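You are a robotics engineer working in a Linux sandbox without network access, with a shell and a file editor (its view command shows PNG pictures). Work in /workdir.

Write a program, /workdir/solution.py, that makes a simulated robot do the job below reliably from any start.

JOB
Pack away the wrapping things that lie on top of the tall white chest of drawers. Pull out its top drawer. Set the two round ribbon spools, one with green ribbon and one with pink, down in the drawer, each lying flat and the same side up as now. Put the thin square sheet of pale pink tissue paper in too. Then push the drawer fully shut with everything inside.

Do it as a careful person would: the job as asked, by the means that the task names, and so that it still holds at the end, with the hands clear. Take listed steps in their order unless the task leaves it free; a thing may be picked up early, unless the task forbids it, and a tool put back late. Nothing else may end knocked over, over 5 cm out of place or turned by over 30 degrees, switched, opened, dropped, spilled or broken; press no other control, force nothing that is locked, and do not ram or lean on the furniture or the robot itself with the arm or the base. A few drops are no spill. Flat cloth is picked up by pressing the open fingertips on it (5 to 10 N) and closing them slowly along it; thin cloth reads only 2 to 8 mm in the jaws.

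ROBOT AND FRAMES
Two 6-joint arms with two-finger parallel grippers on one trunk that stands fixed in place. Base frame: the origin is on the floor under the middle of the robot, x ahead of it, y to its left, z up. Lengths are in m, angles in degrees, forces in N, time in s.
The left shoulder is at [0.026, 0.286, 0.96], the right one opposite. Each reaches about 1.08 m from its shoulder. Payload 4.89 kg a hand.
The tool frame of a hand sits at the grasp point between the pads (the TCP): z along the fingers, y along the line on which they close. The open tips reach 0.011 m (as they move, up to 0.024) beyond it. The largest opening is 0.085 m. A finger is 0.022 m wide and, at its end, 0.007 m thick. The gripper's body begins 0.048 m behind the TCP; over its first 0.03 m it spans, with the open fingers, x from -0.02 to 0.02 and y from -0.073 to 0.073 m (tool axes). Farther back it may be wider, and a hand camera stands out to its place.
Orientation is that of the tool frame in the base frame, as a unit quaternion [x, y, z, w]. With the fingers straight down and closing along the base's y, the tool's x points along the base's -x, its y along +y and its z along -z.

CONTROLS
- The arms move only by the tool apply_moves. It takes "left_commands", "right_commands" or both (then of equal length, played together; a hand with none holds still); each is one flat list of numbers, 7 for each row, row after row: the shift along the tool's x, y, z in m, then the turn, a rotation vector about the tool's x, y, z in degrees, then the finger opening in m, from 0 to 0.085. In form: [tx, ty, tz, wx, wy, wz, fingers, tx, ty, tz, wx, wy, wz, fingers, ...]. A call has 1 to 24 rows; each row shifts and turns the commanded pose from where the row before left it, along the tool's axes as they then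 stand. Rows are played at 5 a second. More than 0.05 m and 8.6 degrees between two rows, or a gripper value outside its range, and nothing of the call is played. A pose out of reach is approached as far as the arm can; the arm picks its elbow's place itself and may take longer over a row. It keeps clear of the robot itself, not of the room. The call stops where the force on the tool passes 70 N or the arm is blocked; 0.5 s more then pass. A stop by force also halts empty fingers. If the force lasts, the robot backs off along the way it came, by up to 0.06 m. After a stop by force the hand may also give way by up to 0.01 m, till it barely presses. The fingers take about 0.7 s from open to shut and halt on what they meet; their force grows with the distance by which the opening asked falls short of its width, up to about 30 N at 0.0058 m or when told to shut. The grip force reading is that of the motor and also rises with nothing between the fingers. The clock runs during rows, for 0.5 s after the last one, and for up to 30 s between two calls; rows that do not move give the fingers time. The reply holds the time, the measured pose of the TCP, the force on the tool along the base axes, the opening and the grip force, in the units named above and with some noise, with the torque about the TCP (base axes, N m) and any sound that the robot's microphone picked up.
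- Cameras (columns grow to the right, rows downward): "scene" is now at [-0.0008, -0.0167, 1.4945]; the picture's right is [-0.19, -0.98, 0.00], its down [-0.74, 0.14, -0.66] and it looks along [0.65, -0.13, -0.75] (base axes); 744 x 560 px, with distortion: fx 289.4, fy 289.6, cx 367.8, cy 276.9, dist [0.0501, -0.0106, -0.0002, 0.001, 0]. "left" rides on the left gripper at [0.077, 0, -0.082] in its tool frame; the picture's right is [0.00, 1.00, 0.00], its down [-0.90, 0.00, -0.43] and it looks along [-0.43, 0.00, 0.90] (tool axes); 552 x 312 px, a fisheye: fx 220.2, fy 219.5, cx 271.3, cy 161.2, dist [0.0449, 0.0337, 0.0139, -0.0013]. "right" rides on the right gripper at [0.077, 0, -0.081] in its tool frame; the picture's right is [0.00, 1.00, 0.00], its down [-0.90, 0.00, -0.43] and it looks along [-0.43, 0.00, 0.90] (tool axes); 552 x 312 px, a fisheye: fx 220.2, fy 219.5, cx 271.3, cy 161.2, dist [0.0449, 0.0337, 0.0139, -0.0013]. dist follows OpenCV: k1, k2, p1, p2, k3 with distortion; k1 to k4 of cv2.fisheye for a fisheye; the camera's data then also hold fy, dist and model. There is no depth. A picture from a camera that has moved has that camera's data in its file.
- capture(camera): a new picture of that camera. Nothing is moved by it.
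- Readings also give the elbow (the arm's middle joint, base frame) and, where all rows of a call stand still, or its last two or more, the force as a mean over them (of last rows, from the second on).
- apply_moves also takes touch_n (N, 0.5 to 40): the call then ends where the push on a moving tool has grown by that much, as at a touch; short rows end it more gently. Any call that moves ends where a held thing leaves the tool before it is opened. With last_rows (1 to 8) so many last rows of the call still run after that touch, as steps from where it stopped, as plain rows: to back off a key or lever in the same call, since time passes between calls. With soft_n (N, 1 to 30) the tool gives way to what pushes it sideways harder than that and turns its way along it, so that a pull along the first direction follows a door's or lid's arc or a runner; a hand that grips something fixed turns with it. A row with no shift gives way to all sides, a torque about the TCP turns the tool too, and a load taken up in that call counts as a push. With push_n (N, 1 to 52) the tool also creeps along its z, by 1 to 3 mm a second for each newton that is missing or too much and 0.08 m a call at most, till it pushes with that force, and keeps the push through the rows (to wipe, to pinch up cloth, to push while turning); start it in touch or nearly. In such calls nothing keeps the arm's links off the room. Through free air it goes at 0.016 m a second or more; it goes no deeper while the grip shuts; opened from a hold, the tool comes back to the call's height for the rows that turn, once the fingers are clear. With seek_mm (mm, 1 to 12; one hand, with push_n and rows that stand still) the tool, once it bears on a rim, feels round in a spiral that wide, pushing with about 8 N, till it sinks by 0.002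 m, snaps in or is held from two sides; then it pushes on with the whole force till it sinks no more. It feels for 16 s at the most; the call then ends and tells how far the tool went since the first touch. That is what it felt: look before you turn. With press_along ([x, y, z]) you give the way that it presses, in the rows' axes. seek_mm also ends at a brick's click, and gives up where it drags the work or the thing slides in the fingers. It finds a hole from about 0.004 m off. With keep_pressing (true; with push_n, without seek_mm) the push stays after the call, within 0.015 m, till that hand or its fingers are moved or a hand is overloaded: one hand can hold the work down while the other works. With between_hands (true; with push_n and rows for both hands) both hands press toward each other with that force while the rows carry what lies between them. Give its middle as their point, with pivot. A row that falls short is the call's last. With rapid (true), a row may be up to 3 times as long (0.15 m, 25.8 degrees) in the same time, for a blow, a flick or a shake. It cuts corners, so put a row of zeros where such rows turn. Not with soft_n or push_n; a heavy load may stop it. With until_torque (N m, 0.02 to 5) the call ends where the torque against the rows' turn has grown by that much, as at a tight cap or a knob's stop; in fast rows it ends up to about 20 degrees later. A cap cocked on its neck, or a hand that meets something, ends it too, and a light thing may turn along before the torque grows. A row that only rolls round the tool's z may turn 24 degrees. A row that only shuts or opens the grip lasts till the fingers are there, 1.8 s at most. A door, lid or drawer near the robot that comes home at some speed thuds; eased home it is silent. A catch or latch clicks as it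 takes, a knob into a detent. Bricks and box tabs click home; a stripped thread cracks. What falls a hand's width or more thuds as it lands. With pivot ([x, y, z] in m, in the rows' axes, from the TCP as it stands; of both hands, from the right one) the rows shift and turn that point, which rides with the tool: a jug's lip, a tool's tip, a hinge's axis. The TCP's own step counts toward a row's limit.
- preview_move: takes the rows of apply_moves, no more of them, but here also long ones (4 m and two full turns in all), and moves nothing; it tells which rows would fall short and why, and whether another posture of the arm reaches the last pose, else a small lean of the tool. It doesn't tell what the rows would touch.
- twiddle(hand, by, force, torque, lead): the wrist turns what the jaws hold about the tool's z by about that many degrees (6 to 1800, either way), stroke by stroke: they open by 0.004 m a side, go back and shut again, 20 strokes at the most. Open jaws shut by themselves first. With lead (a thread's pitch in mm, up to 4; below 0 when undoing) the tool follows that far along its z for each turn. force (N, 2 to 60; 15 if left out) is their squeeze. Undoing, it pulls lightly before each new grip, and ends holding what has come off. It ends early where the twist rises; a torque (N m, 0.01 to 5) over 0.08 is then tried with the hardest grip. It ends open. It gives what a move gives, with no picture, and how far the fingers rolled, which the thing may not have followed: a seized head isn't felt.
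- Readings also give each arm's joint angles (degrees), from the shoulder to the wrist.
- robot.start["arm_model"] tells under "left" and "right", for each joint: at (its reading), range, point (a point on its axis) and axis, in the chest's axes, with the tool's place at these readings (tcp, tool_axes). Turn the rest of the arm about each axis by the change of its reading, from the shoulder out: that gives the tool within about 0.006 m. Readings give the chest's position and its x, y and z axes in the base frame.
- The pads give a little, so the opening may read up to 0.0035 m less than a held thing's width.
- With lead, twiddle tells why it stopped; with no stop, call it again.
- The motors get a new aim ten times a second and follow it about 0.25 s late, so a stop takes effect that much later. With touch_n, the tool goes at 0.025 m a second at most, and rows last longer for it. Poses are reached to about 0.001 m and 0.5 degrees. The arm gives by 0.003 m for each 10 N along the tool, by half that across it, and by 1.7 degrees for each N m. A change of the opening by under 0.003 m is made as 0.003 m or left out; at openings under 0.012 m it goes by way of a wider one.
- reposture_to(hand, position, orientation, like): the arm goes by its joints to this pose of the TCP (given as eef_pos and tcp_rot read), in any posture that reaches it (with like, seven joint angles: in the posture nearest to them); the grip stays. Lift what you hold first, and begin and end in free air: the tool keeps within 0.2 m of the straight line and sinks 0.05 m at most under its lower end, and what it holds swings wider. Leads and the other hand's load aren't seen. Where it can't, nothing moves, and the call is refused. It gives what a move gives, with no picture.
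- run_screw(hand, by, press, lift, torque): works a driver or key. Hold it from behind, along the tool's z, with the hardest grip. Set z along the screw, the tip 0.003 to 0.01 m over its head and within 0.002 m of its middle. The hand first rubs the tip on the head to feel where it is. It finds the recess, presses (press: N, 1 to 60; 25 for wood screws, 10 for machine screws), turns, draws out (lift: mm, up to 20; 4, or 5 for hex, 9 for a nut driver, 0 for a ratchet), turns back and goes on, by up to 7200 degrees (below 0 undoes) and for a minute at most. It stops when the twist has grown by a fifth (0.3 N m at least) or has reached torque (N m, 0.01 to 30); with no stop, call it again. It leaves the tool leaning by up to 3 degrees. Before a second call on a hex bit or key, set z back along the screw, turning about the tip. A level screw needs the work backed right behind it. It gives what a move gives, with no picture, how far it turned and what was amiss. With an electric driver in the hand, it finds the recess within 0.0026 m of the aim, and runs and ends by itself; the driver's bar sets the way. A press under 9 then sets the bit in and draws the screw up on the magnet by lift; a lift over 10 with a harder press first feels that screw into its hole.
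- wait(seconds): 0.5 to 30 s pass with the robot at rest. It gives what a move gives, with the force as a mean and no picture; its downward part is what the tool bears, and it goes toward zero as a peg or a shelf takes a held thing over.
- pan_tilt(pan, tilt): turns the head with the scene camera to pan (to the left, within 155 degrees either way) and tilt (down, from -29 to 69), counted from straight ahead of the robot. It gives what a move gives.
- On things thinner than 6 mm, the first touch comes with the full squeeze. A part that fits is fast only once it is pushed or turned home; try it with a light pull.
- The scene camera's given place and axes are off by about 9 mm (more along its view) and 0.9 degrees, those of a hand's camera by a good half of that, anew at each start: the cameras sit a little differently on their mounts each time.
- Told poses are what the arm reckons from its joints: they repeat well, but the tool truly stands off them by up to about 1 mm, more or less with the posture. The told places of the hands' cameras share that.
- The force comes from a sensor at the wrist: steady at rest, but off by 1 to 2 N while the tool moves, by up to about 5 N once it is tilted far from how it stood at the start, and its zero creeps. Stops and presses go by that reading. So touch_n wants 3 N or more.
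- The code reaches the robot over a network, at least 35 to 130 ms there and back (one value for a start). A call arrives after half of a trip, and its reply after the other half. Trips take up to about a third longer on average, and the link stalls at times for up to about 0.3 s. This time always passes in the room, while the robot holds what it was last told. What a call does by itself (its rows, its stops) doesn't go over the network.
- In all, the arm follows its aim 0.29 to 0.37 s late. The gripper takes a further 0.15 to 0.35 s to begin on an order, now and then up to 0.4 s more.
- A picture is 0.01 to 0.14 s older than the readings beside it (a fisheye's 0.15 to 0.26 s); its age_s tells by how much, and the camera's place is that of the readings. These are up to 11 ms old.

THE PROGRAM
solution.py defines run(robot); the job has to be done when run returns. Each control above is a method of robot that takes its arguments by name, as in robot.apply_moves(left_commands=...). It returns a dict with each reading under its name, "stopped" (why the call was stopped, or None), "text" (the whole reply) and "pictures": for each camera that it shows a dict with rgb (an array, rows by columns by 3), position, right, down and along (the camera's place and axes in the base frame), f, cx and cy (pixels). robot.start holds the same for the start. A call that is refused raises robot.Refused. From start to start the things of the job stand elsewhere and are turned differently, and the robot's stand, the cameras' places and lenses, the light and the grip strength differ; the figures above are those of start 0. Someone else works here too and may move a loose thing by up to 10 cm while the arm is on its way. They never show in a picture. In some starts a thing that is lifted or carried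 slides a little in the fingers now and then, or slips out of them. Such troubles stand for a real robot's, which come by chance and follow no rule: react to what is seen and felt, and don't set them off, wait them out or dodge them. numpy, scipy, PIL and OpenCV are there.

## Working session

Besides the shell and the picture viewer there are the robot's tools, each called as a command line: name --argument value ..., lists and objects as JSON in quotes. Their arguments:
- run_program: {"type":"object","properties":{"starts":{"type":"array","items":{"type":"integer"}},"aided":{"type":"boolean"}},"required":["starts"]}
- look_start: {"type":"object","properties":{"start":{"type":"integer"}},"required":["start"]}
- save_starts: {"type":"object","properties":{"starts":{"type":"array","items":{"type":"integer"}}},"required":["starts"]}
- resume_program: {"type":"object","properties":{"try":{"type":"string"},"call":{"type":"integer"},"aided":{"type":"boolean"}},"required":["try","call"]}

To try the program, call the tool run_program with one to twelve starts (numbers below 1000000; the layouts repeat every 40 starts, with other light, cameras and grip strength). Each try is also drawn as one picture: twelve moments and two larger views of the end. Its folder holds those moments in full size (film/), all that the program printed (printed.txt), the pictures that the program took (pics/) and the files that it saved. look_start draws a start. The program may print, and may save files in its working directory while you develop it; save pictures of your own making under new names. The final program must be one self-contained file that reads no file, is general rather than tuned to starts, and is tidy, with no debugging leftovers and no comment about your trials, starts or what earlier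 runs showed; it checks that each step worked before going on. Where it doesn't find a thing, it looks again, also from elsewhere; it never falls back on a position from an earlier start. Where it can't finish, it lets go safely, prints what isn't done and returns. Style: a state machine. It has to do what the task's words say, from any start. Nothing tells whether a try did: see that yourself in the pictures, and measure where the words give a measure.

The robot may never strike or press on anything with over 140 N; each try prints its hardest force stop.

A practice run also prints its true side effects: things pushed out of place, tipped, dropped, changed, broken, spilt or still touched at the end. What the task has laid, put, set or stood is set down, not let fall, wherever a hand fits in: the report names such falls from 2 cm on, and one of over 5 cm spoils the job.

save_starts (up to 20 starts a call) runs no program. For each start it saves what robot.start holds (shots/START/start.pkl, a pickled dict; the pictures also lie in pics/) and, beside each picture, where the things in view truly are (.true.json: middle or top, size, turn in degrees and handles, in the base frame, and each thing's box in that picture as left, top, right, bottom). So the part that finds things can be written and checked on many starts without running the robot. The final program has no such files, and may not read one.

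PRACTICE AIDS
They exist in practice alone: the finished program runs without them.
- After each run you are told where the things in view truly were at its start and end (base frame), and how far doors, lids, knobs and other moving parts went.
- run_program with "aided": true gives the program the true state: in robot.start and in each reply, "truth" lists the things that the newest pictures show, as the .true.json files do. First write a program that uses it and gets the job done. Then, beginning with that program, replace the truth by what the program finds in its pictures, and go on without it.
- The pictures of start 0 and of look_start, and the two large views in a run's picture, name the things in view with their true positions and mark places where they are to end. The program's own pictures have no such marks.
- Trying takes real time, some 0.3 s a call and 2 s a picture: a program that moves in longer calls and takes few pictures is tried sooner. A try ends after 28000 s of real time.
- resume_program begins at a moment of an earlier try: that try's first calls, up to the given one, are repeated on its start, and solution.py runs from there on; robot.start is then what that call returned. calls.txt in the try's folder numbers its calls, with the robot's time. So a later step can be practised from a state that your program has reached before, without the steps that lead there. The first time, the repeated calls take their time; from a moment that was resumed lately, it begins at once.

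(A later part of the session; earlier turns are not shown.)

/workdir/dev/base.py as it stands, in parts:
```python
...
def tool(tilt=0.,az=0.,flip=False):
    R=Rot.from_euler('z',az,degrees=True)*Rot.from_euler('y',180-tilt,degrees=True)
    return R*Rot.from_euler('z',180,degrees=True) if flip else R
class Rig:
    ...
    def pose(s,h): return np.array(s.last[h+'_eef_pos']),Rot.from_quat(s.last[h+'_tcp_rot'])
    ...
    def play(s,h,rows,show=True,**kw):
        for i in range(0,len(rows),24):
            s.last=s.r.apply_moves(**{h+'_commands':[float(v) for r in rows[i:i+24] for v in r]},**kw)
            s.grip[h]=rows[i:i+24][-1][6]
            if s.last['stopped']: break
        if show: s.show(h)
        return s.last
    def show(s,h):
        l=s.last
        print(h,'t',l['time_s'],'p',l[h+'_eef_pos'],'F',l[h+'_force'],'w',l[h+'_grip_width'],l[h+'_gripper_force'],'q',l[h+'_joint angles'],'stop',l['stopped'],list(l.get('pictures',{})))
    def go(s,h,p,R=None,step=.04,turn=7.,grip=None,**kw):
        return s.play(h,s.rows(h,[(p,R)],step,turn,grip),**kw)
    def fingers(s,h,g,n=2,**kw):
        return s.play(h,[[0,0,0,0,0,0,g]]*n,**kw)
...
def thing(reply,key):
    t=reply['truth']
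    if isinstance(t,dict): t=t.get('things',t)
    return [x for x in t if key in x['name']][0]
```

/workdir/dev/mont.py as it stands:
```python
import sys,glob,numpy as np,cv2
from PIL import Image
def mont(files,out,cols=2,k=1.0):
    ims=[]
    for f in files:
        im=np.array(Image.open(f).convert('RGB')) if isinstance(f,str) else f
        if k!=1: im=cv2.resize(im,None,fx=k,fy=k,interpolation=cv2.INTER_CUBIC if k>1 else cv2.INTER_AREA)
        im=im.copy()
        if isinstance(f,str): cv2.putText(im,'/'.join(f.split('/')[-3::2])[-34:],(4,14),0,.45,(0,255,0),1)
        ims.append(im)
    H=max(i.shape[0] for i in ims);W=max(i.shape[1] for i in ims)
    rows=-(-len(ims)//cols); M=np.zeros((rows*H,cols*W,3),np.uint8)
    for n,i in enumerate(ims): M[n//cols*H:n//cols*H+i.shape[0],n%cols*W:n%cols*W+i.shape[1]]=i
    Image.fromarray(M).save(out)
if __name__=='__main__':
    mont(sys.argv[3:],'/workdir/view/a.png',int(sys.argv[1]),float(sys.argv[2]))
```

run_program --starts '[3]' --aided true

```text
start 3: the program ran to its end; ended at 12 s after 82 calls; force stops 0; side effects: none; picture: runs/003_start3/film.png
truly, at the start (base frame, m): top craft chest drawer middle [0.803, 0.03, 0.81], slid to 0.0 (shut 0.0, open 0.343); spool of green ribbon middle [0.765, -0.281, 0.96], turned -90.0 degrees; spool of pink ribbon middle [0.88, -0.057, 0.96], turned 26.0 degrees; pink tissue paper middle [0.8, 0.17, 0.95], its own corners [[0.665, 0.283, 0.95], [0.686, 0.034, 0.95], [0.935, 0.056, 0.95], [0.914, 0.305, 0.95]], 100% lying open
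truly, at the end (base frame, m): top craft chest drawer middle [0.803, 0.03, 0.81], slid to 0.0 (shut 0.0, open 0.343); spool of green ribbon middle [0.765, -0.281, 0.96], turned -90.0 degrees; spool of pink ribbon middle [0.88, -0.057, 0.96], turned 26.0 degrees; pink tissue paper middle [0.8, 0.17, 0.95], its own corners [[0.665, 0.283, 0.95], [0.686, 0.034, 0.95], [0.935, 0.056, 0.95], [0.914, 0.305, 0.95]], 100% lying open
truly, parts that move: top craft chest drawer slides from 0 (shut) to 343 (open) mm: 0 at the start, 0 to 0 on the way, 0 at the end
left t 1.9 p [0.4495, 0.4, 1.2002] F [-0.1, 0.3, 0.2] w 0.0853 0.1 q [-17.3, -16.2, 0.0, 95.3, 79.0, 89.8, -17.3] stop None []
right t 4.4 p [0.4002, -0.4498, 1.2002] F [-0.4, -0.2, 0.6] w 0.0853 0.0 q [-28.3, -23.2, 0.0, 99.7, 76.5, 89.8, -28.3] stop None []
left 0.281 30 ["-45:row 4, 5 ['0.004']", "-20:row 5 ['0.159']", "0:row 5 ['0.125']", "20:row 5 ['0.071']", '45:ok']
left 0.281 40 ["-45:row 4, 5 ['0.02']", "-20:row 4, 5 ['0.005']", "0:row 5 ['0.146']", "20:row 5 ['0.096']", "45:row 5 ['0.016']"]
left 0.181 30 ["-45:row 5 ['0.142']", "-20:row 5 ['0.104']", "0:row 5 ['0.024']", '20:ok', '45:ok']
left 0.181 40 ["-45:row 5 ['0.164']", "-20:row 5 ['0.113']", "0:row 5 ['0.045']", '20:ok', "45:row 5 ['0.035']"]
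left -0.121 30 ['-45:ok', '-20:ok', '0:ok', "20:row 6 ['0.03']", "45:row 6 ['0.089']"]
left -0.121 40 ['-45:ok', '-20:ok', '0:ok', "20:row 6 ['0.073']", "45:row 3, 4, 5, 6 ['0.004']"]
left -0.221 30 ['-45:ok', '-20:ok', "0:row 7 ['0.04']", "20:row 7 ['0.071']", "45:row 4, 7 ['0.018']"]
left -0.221 40 ['-45:ok', '-20:ok', "0:row 7 ['0.092']", "20:row 7 ['0.117']", "45:row 5, 6, 7 ['0.069']"]
right -0.121 30 ['-45:ok', '-20:ok', '0:ok', "20:row 6 ['0.035']", "45:row 6 ['0.1']"]
right -0.121 40 ["-45:row 6 ['0.089']", '-20:ok', '0:ok', "20:row 6 ['0.03']", "45:row 6 ['0.117']"]
right -0.221 30 ['-45:ok', '-20:ok', "0:row 5 ['0.08']", "20:row 5 ['0.135']", "45:row 5 ['0.163']"]
right -0.221 40 ['-45:ok', "-20:row 5 ['0.023']", "0:row 5 ['0.098']", "20:row 5 ['0.147']", "45:row 4, 5 ['0.009']"]
right 0.181 30 ["-45:row 4, 5, 7 ['0.024']", "-20:row 7 ['0.045']", '0:ok', '20:ok', '45:ok']
right 0.181 40 ["-45:row 5, 6, 7 ['0.159']", "-20:row 7 ['0.093']", "0:row 7 ['0.035']", '20:ok', '45:ok']
right 0.281 30 ["-45:row 4, 5, 6, 7 ['0.137']", "-20:row 4, 5, 6, 7 ['0.066']", "0:row 7 ['0.047']", "20:row 7 ['0.018']", '45:ok']
right 0.281 40 ["-45:row 7 ['0.12']", "-20:row 7 ['0.119']", "0:row 7 ['0.093']", "20:row 7 ['0.069']", '45:ok']
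```

```bash
cd /workdir; cat runs/003*/printed.txt
```

```text
left t 1.9 p [0.4495, 0.4, 1.2002] F [-0.1, 0.3, 0.2] w 0.0853 0.1 q [-17.3, -16.2, 0.0, 95.3, 79.0, 89.8, -17.3] stop None []
right t 4.4 p [0.4002, -0.4498, 1.2002] F [-0.4, -0.2, 0.6] w 0.0853 0.0 q [-28.3, -23.2, 0.0, 99.7, 76.5, 89.8, -28.3] stop None []
left 0.281 30 ["-45:row 4, 5 ['0.004']", "-20:row 5 ['0.159']", "0:row 5 ['0.125']", "20:row 5 ['0.071']", '45:ok']
left 0.281 40 ["-45:row 4, 5 ['0.02']", "-20:row 4, 5 ['0.005']", "0:row 5 ['0.146']", "20:row 5 ['0.096']", "45:row 5 ['0.016']"]
left 0.181 30 ["-45:row 5 ['0.142']", "-20:row 5 ['0.104']", "0:row 5 ['0.024']", '20:ok', '45:ok']
left 0.181 40 ["-45:row 5 ['0.164']", "-20:row 5 ['0.113']", "0:row 5 ['0.045']", '20:ok', "45:row 5 ['0.035']"]
left -0.121 30 ['-45:ok', '-20:ok', '0:ok', "20:row 6 ['0.03']", "45:row 6 ['0.089']"]
left -0.121 40 ['-45:ok', '-20:ok', '0:ok', "20:row 6 ['0.073']", "45:row 3, 4, 5, 6 ['0.004']"]
left -0.221 30 ['-45:ok', '-20:ok', "0:row 7 ['0.04']", "20:row 7 ['0.071']", "45:row 4, 7 ['0.018']"]
left -0.221 40 ['-45:ok', '-20:ok', "0:row 7 ['0.092']", "20:row 7 ['0.117']", "45:row 5, 6, 7 ['0.069']"]
right -0.121 30 ['-45:ok', '-20:ok', '0:ok', "20:row 6 ['0.035']", "45:row 6 ['0.1']"]
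right -0.121 40 ["-45:row 6 ['0.089']", '-20:ok', '0:ok', "20:row 6 ['0.03']", "45:row 6 ['0.117']"]
right -0.221 30 ['-45:ok', '-20:ok', "0:row 5 ['0.08']", "20:row 5 ['0.135']", "45:row 5 ['0.163']"]
right -0.221 40 ['-45:ok', "-20:row 5 ['0.023']", "0:row 5 ['0.098']", "20:row 5 ['0.147']", "45:row 4, 5 ['0.009']"]
right 0.181 30 ["-45:row 4, 5, 7 ['0.024']", "-20:row 7 ['0.045']", '0:ok', '20:ok', '45:ok']
right 0.181 40 ["-45:row 5, 6, 7 ['0.159']", "-20:row 7 ['0.093']", "0:row 7 ['0.035']", '20:ok', '45:ok']
right 0.281 30 ["-45:row 4, 5, 6, 7 ['0.137']", "-20:row 4, 5, 6, 7 ['0.066']", "0:row 7 ['0.047']", "20:row 7 ['0.018']", '45:ok']
right 0.281 40 ["-45:row 7 ['0.12']", "-20:row 7 ['0.119']", "0:row 7 ['0.093']", "20:row 7 ['0.069']", '45:ok']
```

```bash
cd /workdir; cat > dev/e3.py <<'EOF'
def run(robot):
    g=Rig(robot)
    K=np.array(thing(robot.start,'drawer')['handles'][1])
    g.go('left',[.40,.42,1.22],tool(0))
    R=Rot.from_euler('x',-25,degrees=True)*tool(35)
    z=R.apply([0,0,1]); X=np.array([1.,0,0])
    P=K+[.008,0,0]-.008*z
    g.go('right',P-.1*z-.04*X,R); robot.capture(camera='right')
    g.go('right',P-.05*X,R); robot.capture(camera='right')
    g.go('right',P-.015*X,R); robot.capture(camera='right')
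    r=g.go('right',P+.03*X,R,step=.003,touch_n=4); print(r['text'])
    p,_=g.pose('right')
    g.go('right',p-.010*X,R)
    g.fingers('right',0.,3); robot.capture(camera='right')
    p,_=g.pose('right')
    for d in (.02,.1,.2,.32):
        r=g.go('right',p-d*X,None,step=.02,soft_n=8); print(r['right_tcp_rot'],r['right_torque'],thing(r,'drawer')['now'])
    print(r['text'])
    robot.capture(camera='right')
    g.fingers('right',.085,3)
    p,R=g.pose('right')
    g.go('right',p-.06*z); robot.capture(camera='right')
    g.go('right',[.42,-.3,1.1],tool(0))
    g.go('right',[.40,-.42,1.22],tool(0))
    robot.pan_tilt(pan=0,tilt=45); robot.capture(camera='scene')
    g.go('left',[K[0]-.12,K[1]+.3,1.05],tool(0)); robot.capture(camera='left')
    g.go('left',[K[0]-.12,K[1]+.3,.9],tool(0)); robot.capture(camera='left')
    g.go('left',[K[0]-.12,K[1]+.3,.82],tool(0))
    r=g.go('left',[K[0]-.12,K[1]+.3,.74],tool(0),step=.004,touch_n=4); robot.capture(camera='left'); robot.capture(camera='scene')
    g.go('left',[K[0]-.12,K[1]+.3,1.05],tool(0))
    g.go('left',[.40,.42,1.22],tool(0))
EOF
cat dev/base.py dev/e3.py > solution.py
```

```text
(no output)
```

run_program --starts '[3]' --aided true

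```text
start 3: the program ran to its end; ended at 41 s after 33 calls; force stops 0; side effects: none; picture: runs/004_start3/film.png
truly, at the start (base frame, m): top craft chest drawer middle [0.803, 0.03, 0.81], slid to 0.0 (shut 0.0, open 0.343); spool of green ribbon middle [0.765, -0.281, 0.96], turned -90.0 degrees; spool of pink ribbon middle [0.88, -0.057, 0.96], turned 26.0 degrees; pink tissue paper middle [0.8, 0.17, 0.95], its own corners [[0.665, 0.283, 0.95], [0.686, 0.034, 0.95], [0.935, 0.056, 0.95], [0.914, 0.305, 0.95]], 100% lying open
truly, at the end (base frame, m): top craft chest drawer middle [0.482, 0.03, 0.81], slid to 0.3203 (shut 0.0, open 0.343); spool of green ribbon middle [0.765, -0.281, 0.96], turned -90.0 degrees; top craft chest drawer inside top [0.544, 0.03, 0.769], turned -90.0 degrees; spool of pink ribbon middle [0.88, -0.057, 0.96], turned 26.0 degrees; pink tissue paper middle [0.8, 0.17, 0.95], its own corners [[0.665, 0.283, 0.95], [0.686, 0.034, 0.95], [0.935, 0.056, 0.95], [0.914, 0.305, 0.95]], 100% lying open
truly, parts that move: top craft chest drawer slides from 0 (shut) to 343 (open) mm: 0 at the start, 0 to 320.3 on the way, 320.3 at the end; second craft chest drawer slides from 0 (shut) to 343 (open) mm: 0 at the start, 0 to 0 on the way, 0 at the end
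2, 0.932, -0.203, 0.295] [0.5, 0.07, 0.16] 0.2004
right t 18.5 p [0.3109, -0.168, 0.8369] F [0.7, -0.9, 0.6] w 0.034 37.8 q [49.3, 13.8, 0.0, 147.2, 169.4, 131.3, 38.6] stop None []
[-0.061, 0.931, -0.206, 0.293] [0.3, -0.17, -0.23] 0.3203
time_s: 18.5
left_eef_pos: [0.4001, 0.4197, 1.22]
left_tcp_rot: [0.0, 1.0, 0.0, -0.001]
left_force: [-0.2, 1.2, 0.2]
left_torque: [-0.15, -0.03, 0.0]
left_grip_width: 0.0853
left_gripper_force: 0.1
left_joint angles: [-23.1, -22.6, 0.0, 96.4, 73.7, 90.0, -23.1]
left_elbow: [-0.0881, 0.349, 1.3521]
right_eef_pos: [0.3109, -0.168, 0.8369]
right_tcp_rot: [-0.061, 0.931, -0.206, 0.293]
right_force: [0.7, -0.9, 0.6]
right_torque: [0.3, -0.17, -0.23]
right_grip_width: 0.034
right_gripper_force: 37.8
right_joint angles: [49.3, 13.8, 0.0, 147.2, 169.4, 131.3, 38.6]
right_elbow: [0.121, -0.3391, 1.3728]
right joints allow a turn about the tool's z of: [130.0, -210.0]
chest position: [-0.0001, -0.0001, 0.9601]
chest axes: [[1.0, 0.0, 0.0], [0.0, 1.0, 0.0], [0.0, 0.0, 1.0]]
head pan, tilt: [7.8, 48.6]
right t 20.7 p [0.3112, -0.1678, 0.837] F [-0.5, 0.1, 0.8] w 0.0853 0.0 q [49.3, 13.8, 0.0, 147.1, 169.1, 131.3, 38.2] stop None []
right t 21.8 p [0.2769, -0.1477, 0.8819] F [-0.7, 0.1, 1.0] w 0.0853 0.0 q [56.1, 3.2, 0.0, 143.3, 148.8, 132.1, 47.2] stop None []
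right t 24.3 p [0.4213, -0.2988, 1.0992] F [-0.2, -0.3, -0.1] w 0.0853 0.1 q [-2.1, -18.3, 0.0, 111.5, 92.9, 90.0, -2.2] stop None []
right t 26.1 p [0.399, -0.4194, 1.2197] F [-0.9, -0.8, -0.4] w 0.0853 0.0 q [-23.1, -22.9, 0.0, 96.7, 73.9, 90.1, -22.8] stop None []
left t 29.9 p [0.513, 0.1289, 1.0499] F [-0.1, 0.7, 0.0] w 0.0853 0.1 q [18.4, 5.5, 0.0, 97.8, 103.2, 90.2, 18.4] stop None []
left t 31.5 p [0.5133, 0.1287, 0.9001] F [-0.3, 0.7, 0.4] w 0.0853 0.1 q [18.2, 14.2, 0.0, 111.8, 126.1, 89.7, 18.1] stop None []
left t 32.9 p [0.5136, 0.1286, 0.8201] F [0.0, 0.7, 0.5] w 0.0853 0.0 q [18.4, 22.2, 0.0, 115.7, 137.8, 90.2, 18.4] stop None []
left t 36.0 p [0.5136, 0.1282, 0.78] F [0.3, 0.9, 1.4] w 0.0853 0.3 q [18.4, 26.9, 0.0, 117.1, 143.8, 90.1, 18.4] stop stopped in row 13 (left hand): the force on the tool changed by as much as was asked; the commanded pose now lies on the row's line, as far along as the tool got []
left t 38.3 p [0.511, 0.131, 1.0503] F [-0.9, 0.3, -0.4] w 0.0853 0.0 q [18.1, 4.7, 0.0, 98.8, 104.1, 89.8, 18.1] stop None []
left t 40.8 p [0.401, 0.4195, 1.2205] F [0.6, 0.0, 0.2] w 0.0853 0.1 q [-23.2, -22.6, 0.0, 96.3, 73.7, 89.8, -23.3] stop None []
```

```bash
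cd /workdir; cat runs/004*/printed.txt; cd dev; python3 mont.py 3 1 $(ls ../runs/004*/pics/*.png | grep -v 000_)
```

```text
left t 1.9 p [0.4, 0.4198, 1.2199] F [-0.3, 0.4, 0.3] w 0.0853 0.1 q [-23.4, -22.7, 0.0, 96.4, 73.6, 89.8, -23.4] stop None []
right t 4.4 p [0.5392, -0.1334, 0.9123] F [-1.1, 0.1, 1.7] w 0.0853 0.0 q [31.9, 20.0, 0.0, 121.0, 163.2, 126.5, 16.5] stop None []
right t 5.8 p [0.5863, -0.1687, 0.8365] F [-0.7, 0.4, 1.2] w 0.0853 0.1 q [25.8, 32.1, 0.0, 120.7, 179.2, 124.4, 9.4] stop None []
right t 6.8 p [0.6216, -0.1683, 0.8364] F [-2.0, -0.1, 0.3] w 0.0853 0.1 q [24.0, 34.3, 0.0, 116.0, 177.6, 123.3, 7.8] stop None []
right t 9.2 p [0.6416, -0.1678, 0.8366] F [-2.3, 0.5, 0.7] w 0.0853 0.2 q [23.2, 35.7, 0.0, 113.2, 176.8, 122.8, 6.9] stop stopped in row 9 (right hand): the force on the tool changed by as much as was asked; the commanded pose now lies on the row's line, as far along as the tool got []
time_s: 9.2
left_eef_pos: [0.4001, 0.4197, 1.22]
left_tcp_rot: [0.0, 1.0, 0.0, -0.001]
left_force: [0.1, 0.8, -0.1]
left_torque: [-0.1, 0.0, 0.0]
left_grip_width: 0.0853
left_gripper_force: 0.0
left_joint angles: [-23.1, -22.6, 0.0, 96.4, 73.7, 90.0, -23.1]
left_elbow: [-0.0881, 0.349, 1.3521]
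right_eef_pos: [0.6416, -0.1678, 0.8366]
right_tcp_rot: [-0.064, 0.931, -0.205, 0.295]
right_force: [-2.3, 0.5, 0.7]
right_torque: [-0.06, -0.12, 0.11]
right_grip_width: 0.0853
right_gripper_force: 0.2
right_joint angles: [23.2, 35.7, 0.0, 113.2, 176.8, 122.8, 6.9]
right_elbow: [0.2849, -0.3159, 1.3049]
right joints allow a turn about the tool's z of: [160.0, -180.0]
chest position: [-0.0001, -0.0001, 0.9601]
chest axes: [[1.0, 0.0, 0.0], [0.0, 1.0, 0.0], [0.0, 0.0, 1.0]]
head pan, tilt: [7.8, 48.6]
stopped in row 9 (right hand): the force on the tool changed by as much as was asked; the commanded pose now lies on the row's line, as far along as the tool got
right t 10.1 p [0.6316, -0.168, 0.8366] F [-1.1, -0.3, 0.4] w 0.0853 0.0 q [23.7, 35.0, 0.0, 114.5, 176.8, 123.3, 7.2] stop None []
right t 12.0 p [0.6314, -0.1681, 0.8368] F [-0.2, 0.0, 0.0] w 0.034 38.2 q [23.6, 34.9, 0.0, 114.5, 176.6, 123.2, 7.2] stop None []
right t 13.2 p [0.6138, -0.1681, 0.837] F [3.8, 2.7, 1.1] w 0.034 37.4 q [24.4, 33.7, 0.0, 117.1, 177.9, 123.4, 8.0] stop None []
[-0.066, 0.931, -0.205, 0.294] [-0.52, -0.11, -0.42] 0.0177
right t 14.9 p [0.5303, -0.1683, 0.8369] F [0.9, 3.4, 0.8] w 0.034 37.7 q [28.6, 28.2, 0.0, 127.9, 180.7, 124.8, 12.9] stop None []
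[-0.064, 0.932, -0.202, 0.293] [-0.35, -0.27, -0.16] 0.1012
right t 16.6 p [0.4307, -0.1681, 0.8371] F [1.3, 0.6, 0.6] w 0.034 37.7 q [36.1, 22.2, 0.0, 138.5, 180.2, 127.9, 21.6] stop None []
[-0.062, 0.932, -0.203, 0.295] [0.5, 0.07, 0.16] 0.2004
right t 18.5 p [0.3109, -0.168, 0.8369] F [0.7, -0.9, 0.6] w 0.034 37.8 q [49.3, 13.8, 0.0, 147.2, 169.4, 131.3, 38.6] stop None []
[-0.061, 0.931, -0.206, 0.293] [0.3, -0.17, -0.23] 0.3203
time_s: 18.5
left_eef_pos: [0.4001, 0.4197, 1.22]
left_tcp_rot: [0.0, 1.0, 0.0, -0.001]
left_force: [-0.2, 1.2, 0.2]
left_torque: [-0.15, -0.03, 0.0]
left_grip_width: 0.0853
left_gripper_force: 0.1
left_joint angles: [-23.1, -22.6, 0.0, 96.4, 73.7, 90.0, -23.1]
left_elbow: [-0.0881, 0.349, 1.3521]
right_eef_pos: [0.3109, -0.168, 0.8369]
right_tcp_rot: [-0.061, 0.931, -0.206, 0.293]
right_force: [0.7, -0.9, 0.6]
right_torque: [0.3, -0.17, -0.23]
right_grip_width: 0.034
right_gripper_force: 37.8
right_joint angles: [49.3, 13.8, 0.0, 147.2, 169.4, 131.3, 38.6]
right_elbow: [0.121, -0.3391, 1.3728]
right joints allow a turn about the tool's z of: [130.0, -210.0]
chest position: [-0.0001, -0.0001, 0.9601]
chest axes: [[1.0, 0.0, 0.0], [0.0, 1.0, 0.0], [0.0, 0.0, 1.0]]
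head pan, tilt: [7.8, 48.6]
right t 20.7 p [0.3112, -0.1678, 0.837] F [-0.5, 0.1, 0.8] w 0.0853 0.0 q [49.3, 13.8, 0.0, 147.1, 169.1, 131.3, 38.2] stop None []
right t 21.8 p [0.2769, -0.1477, 0.8819] F [-0.7, 0.1, 1.0] w 0.0853 0.0 q [56.1, 3.2, 0.0, 143.3, 148.8, 132.1, 47.2] stop None []
right t 24.3 p [0.4213, -0.2988, 1.0992] F [-0.2, -0.3, -0.1] w 0.0853 0.1 q [-2.1, -18.3, 0.0, 111.5, 92.9, 90.0, -2.2] stop None []
right t 26.1 p [0.399, -0.4194, 1.2197] F [-0.9, -0.8, -0.4] w 0.0853 0.0 q [-23.1, -22.9, 0.0, 96.7, 73.9, 90.1, -22.8] stop None []
left t 29.9 p [0.513, 0.1289, 1.0499] F [-0.1, 0.7, 0.0] w 0.0853 0.1 q [18.4, 5.5, 0.0, 97.8, 103.2, 90.2, 18.4] stop None []
left t 31.5 p [0.5133, 0.1287, 0.9001] F [-0.3, 0.7, 0.4] w 0.0853 0.1 q [18.2, 14.2, 0.0, 111.8, 126.1, 89.7, 18.1] stop None []
left t 32.9 p [0.5136, 0.1286, 0.8201] F [0.0, 0.7, 0.5] w 0.0853 0.0 q [18.4, 22.2, 0.0, 115.7, 137.8, 90.2, 18.4] stop None []
left t 36.0 p [0.5136, 0.1282, 0.78] F [0.3, 0.9, 1.4] w 0.0853 0.3 q [18.4, 26.9, 0.0, 117.1, 143.8, 90.1, 18.4] stop stopped in row 13 (left hand): the force on the tool changed by as much as was asked; the commanded pose now lies on the row's line, as far along as the tool got []
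left t 38.3 p [0.511, 0.131, 1.0503] F [-0.9, 0.3, -0.4] w 0.0853 0.0 q [18.1, 4.7, 0.0, 98.8, 104.1, 89.8, 18.1] stop None []
left t 40.8 p [0.401, 0.4195, 1.2205] F [0.6, 0.0, 0.2] w 0.0853 0.1 q [-23.2, -22.6, 0.0, 96.3, 73.7, 89.8, -23.3] stop None []
```

View /workdir/view/a.png

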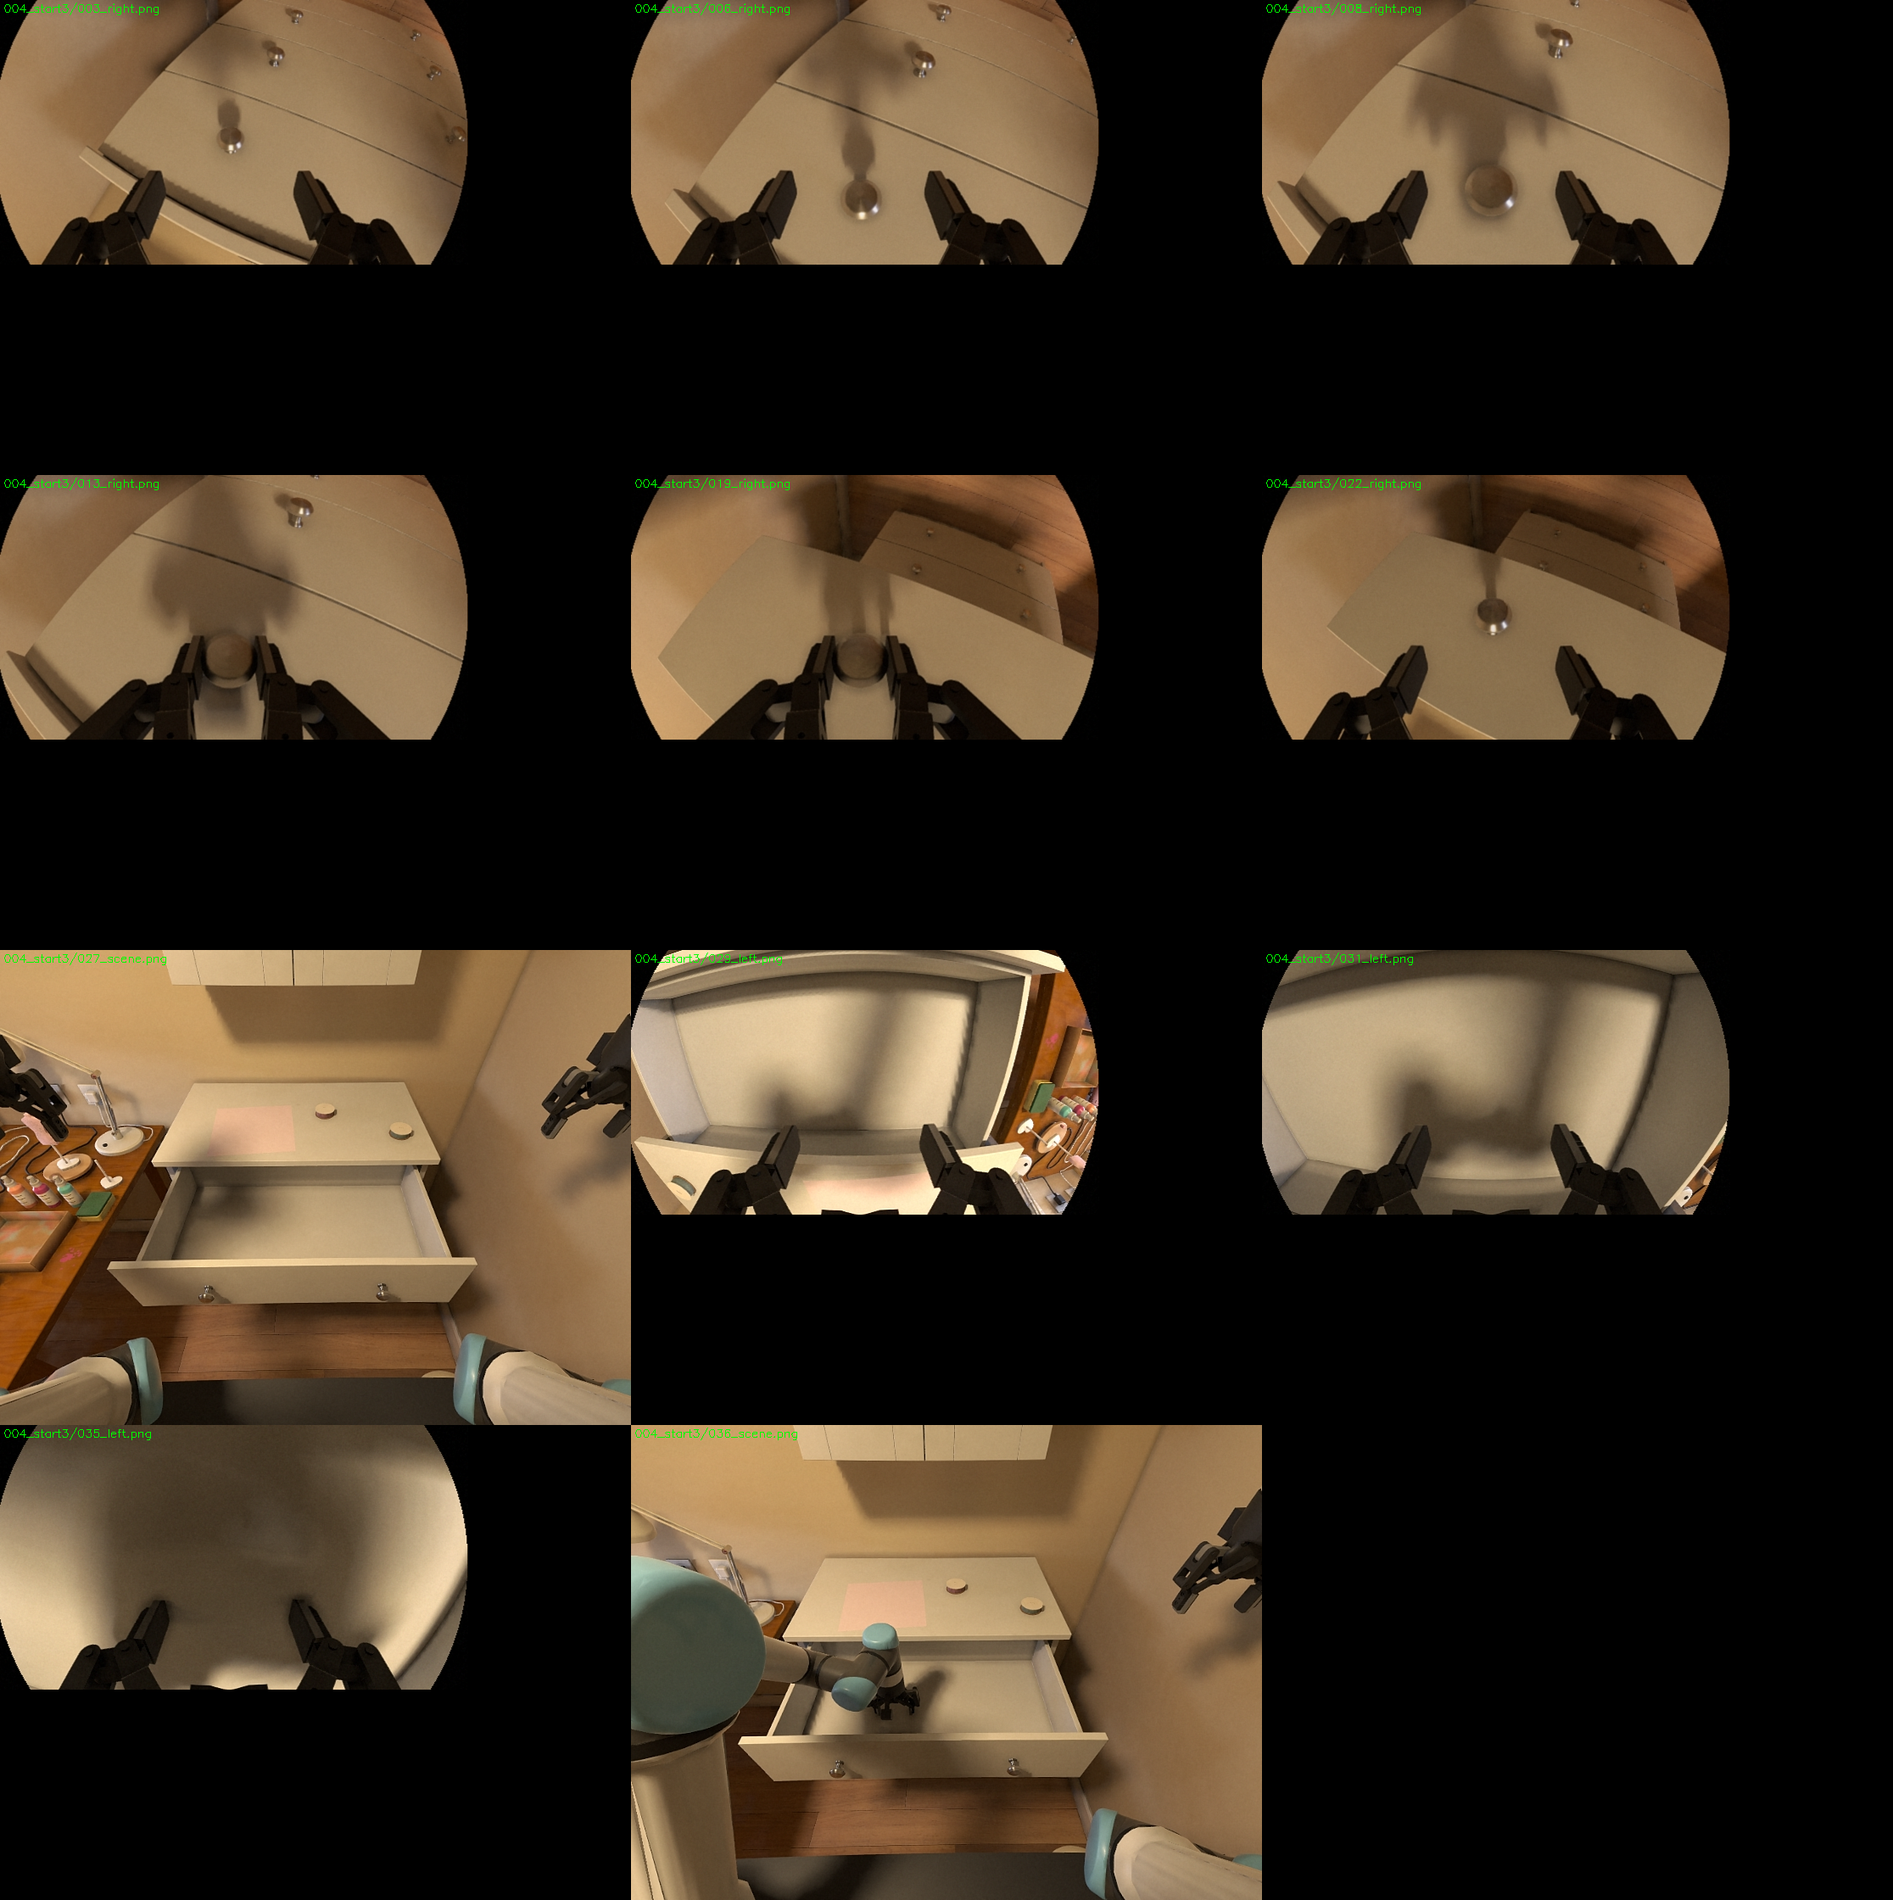

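```bash
cd /workdir; sed -n 18,26p runs/004*/calls.txt; cat > dev/e4.py <<'EOF'
def run(robot):
    g=Rig(robot)
    c=robot.capture(camera='scene')
    D=thing(c,'chest drawer'); K=np.mean(D['handles'],0)+[D['now'],0,0]
    print([t for t in c['truth'] if 'inside' in t['name']])
    edge=K[0]+.018
    for key,slot in (('green',-.27),('pink ribbon',-.17)):
        S=np.array(thing(c,key)['centre'])
        az=np.degrees(np.arctan2(S[1]+.42,S[0]-.06))-5
        R=tool(30,az); z=R.apply([0,0,1])
        G=np.array([S[0],S[1],.95+.023])
        g.go('right',G-.12*z,R,grip=.085); robot.capture(camera='right')
        g.go('right',G-.05*z,R); robot.capture(camera='right')
        g.go('right',G,R,step=.01,touch_n=5)
        g.fingers('right',.056,3); robot.capture(camera='right')
        g.go('right',G+[0,0,.035],step=.02); c2=robot.capture(camera='right'); print(thing(c2,key))
        P=np.array([edge-.105,K[1]+slot,G[2]+.035]); Q=tool(30,-85)
        g.go('right',P,Q,step=.03)
        g.go('right',[P[0],P[1],.769+.023+.015],Q,step=.03); c2=robot.capture(camera='right'); print(thing(c2,key))
        g.go('right',[P[0],P[1],.769+.01],Q,step=.003,touch_n=3); robot.capture(camera='scene')
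        g.fingers('right',.085,2)
        p,_=g.pose('right')
        g.go('right',p-.08*Q.apply([0,0,1]),Q); c2=robot.capture(camera='right'); print(thing(c2,key))
        g.go('right',[P[0],P[1]+.05,1.05],Q)
    g.go('right',[.4,-.42,1.22],tool(0))
    T=np.array(thing(c,'tissue')['centre'])
    R=tool(0,0)
    g.go('left',T+[-.02,0,.12],R); robot.capture(camera='left')
    g.go('left',T+[-.02,0,.025],R)
    g.go('left',T+[-.02,0,0],R,step=.003,touch_n=4)
    g.play('left',[[0,0,0,0,0,0,w] for w in [.085]*2+list(np.linspace(.08,0,17))+[0,0]],push_n=7)
    robot.capture(camera='left');print(thing(robot.capture(camera='scene'),'tissue'))
    p,_=g.pose('left')
    g.go('left',p+[0,0,.06],R,step=.02);robot.capture(camera='left');print(thing(robot.capture(camera='scene'),'tissue'))
    g.go('left',p+[-.1,0,.19],R,step=.02);print(thing(robot.capture(camera='scene'),'tissue'))
    P=np.array([edge-.14,K[1]+.13,p[2]+.19])
    g.go('left',P,R,step=.02);robot.capture(camera='left');print(thing(robot.capture(camera='scene'),'tissue'))
    g.go('left',[P[0],P[1],.83],R,step=.02);print(thing(robot.capture(camera='scene'),'tissue'))
    g.go('left',[P[0],P[1],.78],R,step=.004,touch_n=4)
    g.go('left',g.pose('left')[0]+[0,0,.004])
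    g.fingers('left',.06,3)
    g.go('left',[P[0],P[1],1.05],R,step=.02);robot.capture(camera='left')
    g.go('left',[.4,.42,1.22],R)
    print(thing(robot.capture(camera='scene'),'tissue'))
EOF
sed -i "s/'stop',l\['stopped'\],list(l.get('pictures',{})))/(l['stopped'] or '')[:90])/" dev/base.py
cat dev/base.py dev/e4.py > solution.py
```

```text
18 21.8 s apply_moves
19 21.9 s capture
20 24.3 s apply_moves
21 26.1 s apply_moves
22 27.3 s pan_tilt
23 27.4 s capture
24 29.9 s apply_moves
25 30.0 s capture
26 31.5 s apply_moves
```

resume_program --try "004_start3" --call 22 --aided true

```text
start 3: the program ran to its end; ended at 118 s after 62 calls; force stops 0; side effects: none; picture: runs/005_start3/film.png
truly, at the start (base frame, m): top craft chest drawer middle [0.803, 0.03, 0.81], slid to 0.0 (shut 0.0, open 0.343); spool of green ribbon middle [0.765, -0.281, 0.96], turned -90.0 degrees; spool of pink ribbon middle [0.88, -0.057, 0.96], turned 26.0 degrees; pink tissue paper middle [0.8, 0.17, 0.95], its own corners [[0.665, 0.283, 0.95], [0.686, 0.034, 0.95], [0.935, 0.056, 0.95], [0.914, 0.305, 0.95]], 100% lying open
truly, at the end (base frame, m): top craft chest drawer middle [0.482, 0.03, 0.81], slid to 0.3203 (shut 0.0, open 0.343); spool of green ribbon middle [0.546, -0.24, 0.779], turned 178.0 degrees; top craft chest drawer inside top [0.544, 0.03, 0.769], turned -90.0 degrees; spool of pink ribbon middle [0.547, -0.14, 0.779], turned -78.0 degrees; pink tissue paper middle [0.522, 0.152, 0.779], its own corners [[0.395, 0.208, 0.77], [0.448, 0.031, 0.777], [0.621, 0.12, 0.776], [0.57, 0.187, 0.77]], 52% lying open
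truly, parts that move: top craft chest drawer slides from 0 (shut) to 343 (open) mm: 0 at the start, 0 to 320.3 on the way, 320.3 at the end; second craft chest drawer slides from 0 (shut) to 343 (open) mm: 0 at the start, 0 to 0 on the way, 0 at the end
0.895, 0.067, 0.95], [0.897, 0.25, 0.95], [0.665, 0.202, 0.95], [0.715, 0.077, 0.95]], 'top_z': 1.039, 'own_corners': [[0.665, 0.202, 0.95], [0.715, 0.077, 0.95], [0.895, 0.067, 0.95], [0.897, 0.25, 0.95]], 'lies_open': 0.54}
left t 99.0 p [0.6801, 0.17, 1.1647] F [0.4, 0.1, -0.3] w 0.0019 38.0 q [10.4, 23.2, 0.0, 58.6, 81.7, 90.0, 10.4] 
{'name': 'pink tissue paper', 'centre': [0.692, 0.159, 1.105], 'corners': [[0.813, 0.128, 1.111], [0.796, 0.177, 1.076], [0.575, 0.175, 1.058], [0.603, 0.109, 1.058]], 'top_z': 1.17, 'own_corners': [[0.575, 0.175, 1.058], [0.603, 0.109, 1.058], [0.797, 0.125, 1.034], [0.751, 0.177, 1.005]], 'lies_open': 0.21}
left t 101.6 p [0.5109, 0.1603, 1.164] F [0.7, 0.7, 0.3] w 0.0019 38.1 q [15.0, 1.5, 0.0, 85.4, 87.0, 90.0, 15.1] 
{'name': 'pink tissue paper', 'centre': [0.524, 0.149, 1.104], 'corners': [[0.645, 0.12, 1.11], [0.627, 0.167, 1.075], [0.407, 0.165, 1.057], [0.437, 0.097, 1.057]], 'top_z': 1.169, 'own_corners': [[0.407, 0.165, 1.057], [0.437, 0.097, 1.057], [0.629, 0.117, 1.034], [0.581, 0.167, 1.004]], 'lies_open': 0.21}
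left t 105.9 p [0.5119, 0.1598, 0.8309] F [-0.7, 0.9, 0.7] w 0.0019 37.9 q [15.0, 19.0, 0.0, 118.5, 137.6, 90.0, 15.1] 
{'name': 'pink tissue paper', 'centre': [0.525, 0.149, 0.792], 'corners': [[0.651, 0.136, 0.811], [0.626, 0.196, 0.775], [0.4, 0.179, 0.77], [0.445, 0.061, 0.771]], 'top_z': 0.838, 'own_corners': [[0.4, 0.179, 0.77], [0.445, 0.061, 0.771], [0.618, 0.105, 0.774], [0.574, 0.163, 0.774]], 'lies_open': 0.38}
left t 108.9 p [0.5112, 0.1596, 0.7948] F [-0.2, 1.5, 1.7] w 0.0019 37.1 q [15.1, 23.3, 0.0, 119.9, 143.2, 90.0, 15.1] stopped in row 11 (left hand): the force on the tool changed by as much as was asked; the 
left t 109.8 p [0.5111, 0.1596, 0.7985] F [-0.3, -0.4, -0.1] w 0.0019 37.0 q [15.1, 22.8, 0.0, 119.8, 142.7, 90.0, 15.1] 
left t 111.7 p [0.5111, 0.1596, 0.7988] F [-0.2, 0.1, 0.0] w 0.0599 0.0 q [15.1, 22.8, 0.0, 119.8, 142.6, 90.0, 15.1] 
left t 115.0 p [0.5116, 0.1598, 1.0493] F [-0.8, 0.1, 0.3] w 0.0599 0.1 q [15.0, 3.2, 0.0, 100.5, 103.6, 89.9, 15.0] 
left t 117.6 p [0.4001, 0.4202, 1.2206] F [-0.6, -0.2, 0.1] w 0.0599 0.1 q [-23.4, -22.8, 0.0, 96.4, 73.8, 89.8, -23.4] 
{'name': 'pink tissue paper', 'centre': [0.522, 0.152, 0.779], 'corners': [[0.643, 0.147, 0.792], [0.619, 0.214, 0.775], [0.395, 0.208, 0.77], [0.448, 0.031, 0.777]], 'top_z': 0.804, 'own_corners': [[0.395, 0.208, 0.77], [0.448, 0.031, 0.777], [0.621, 0.12, 0.776], [0.57, 0.187, 0.77]], 'lies_open': 0.52}
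```

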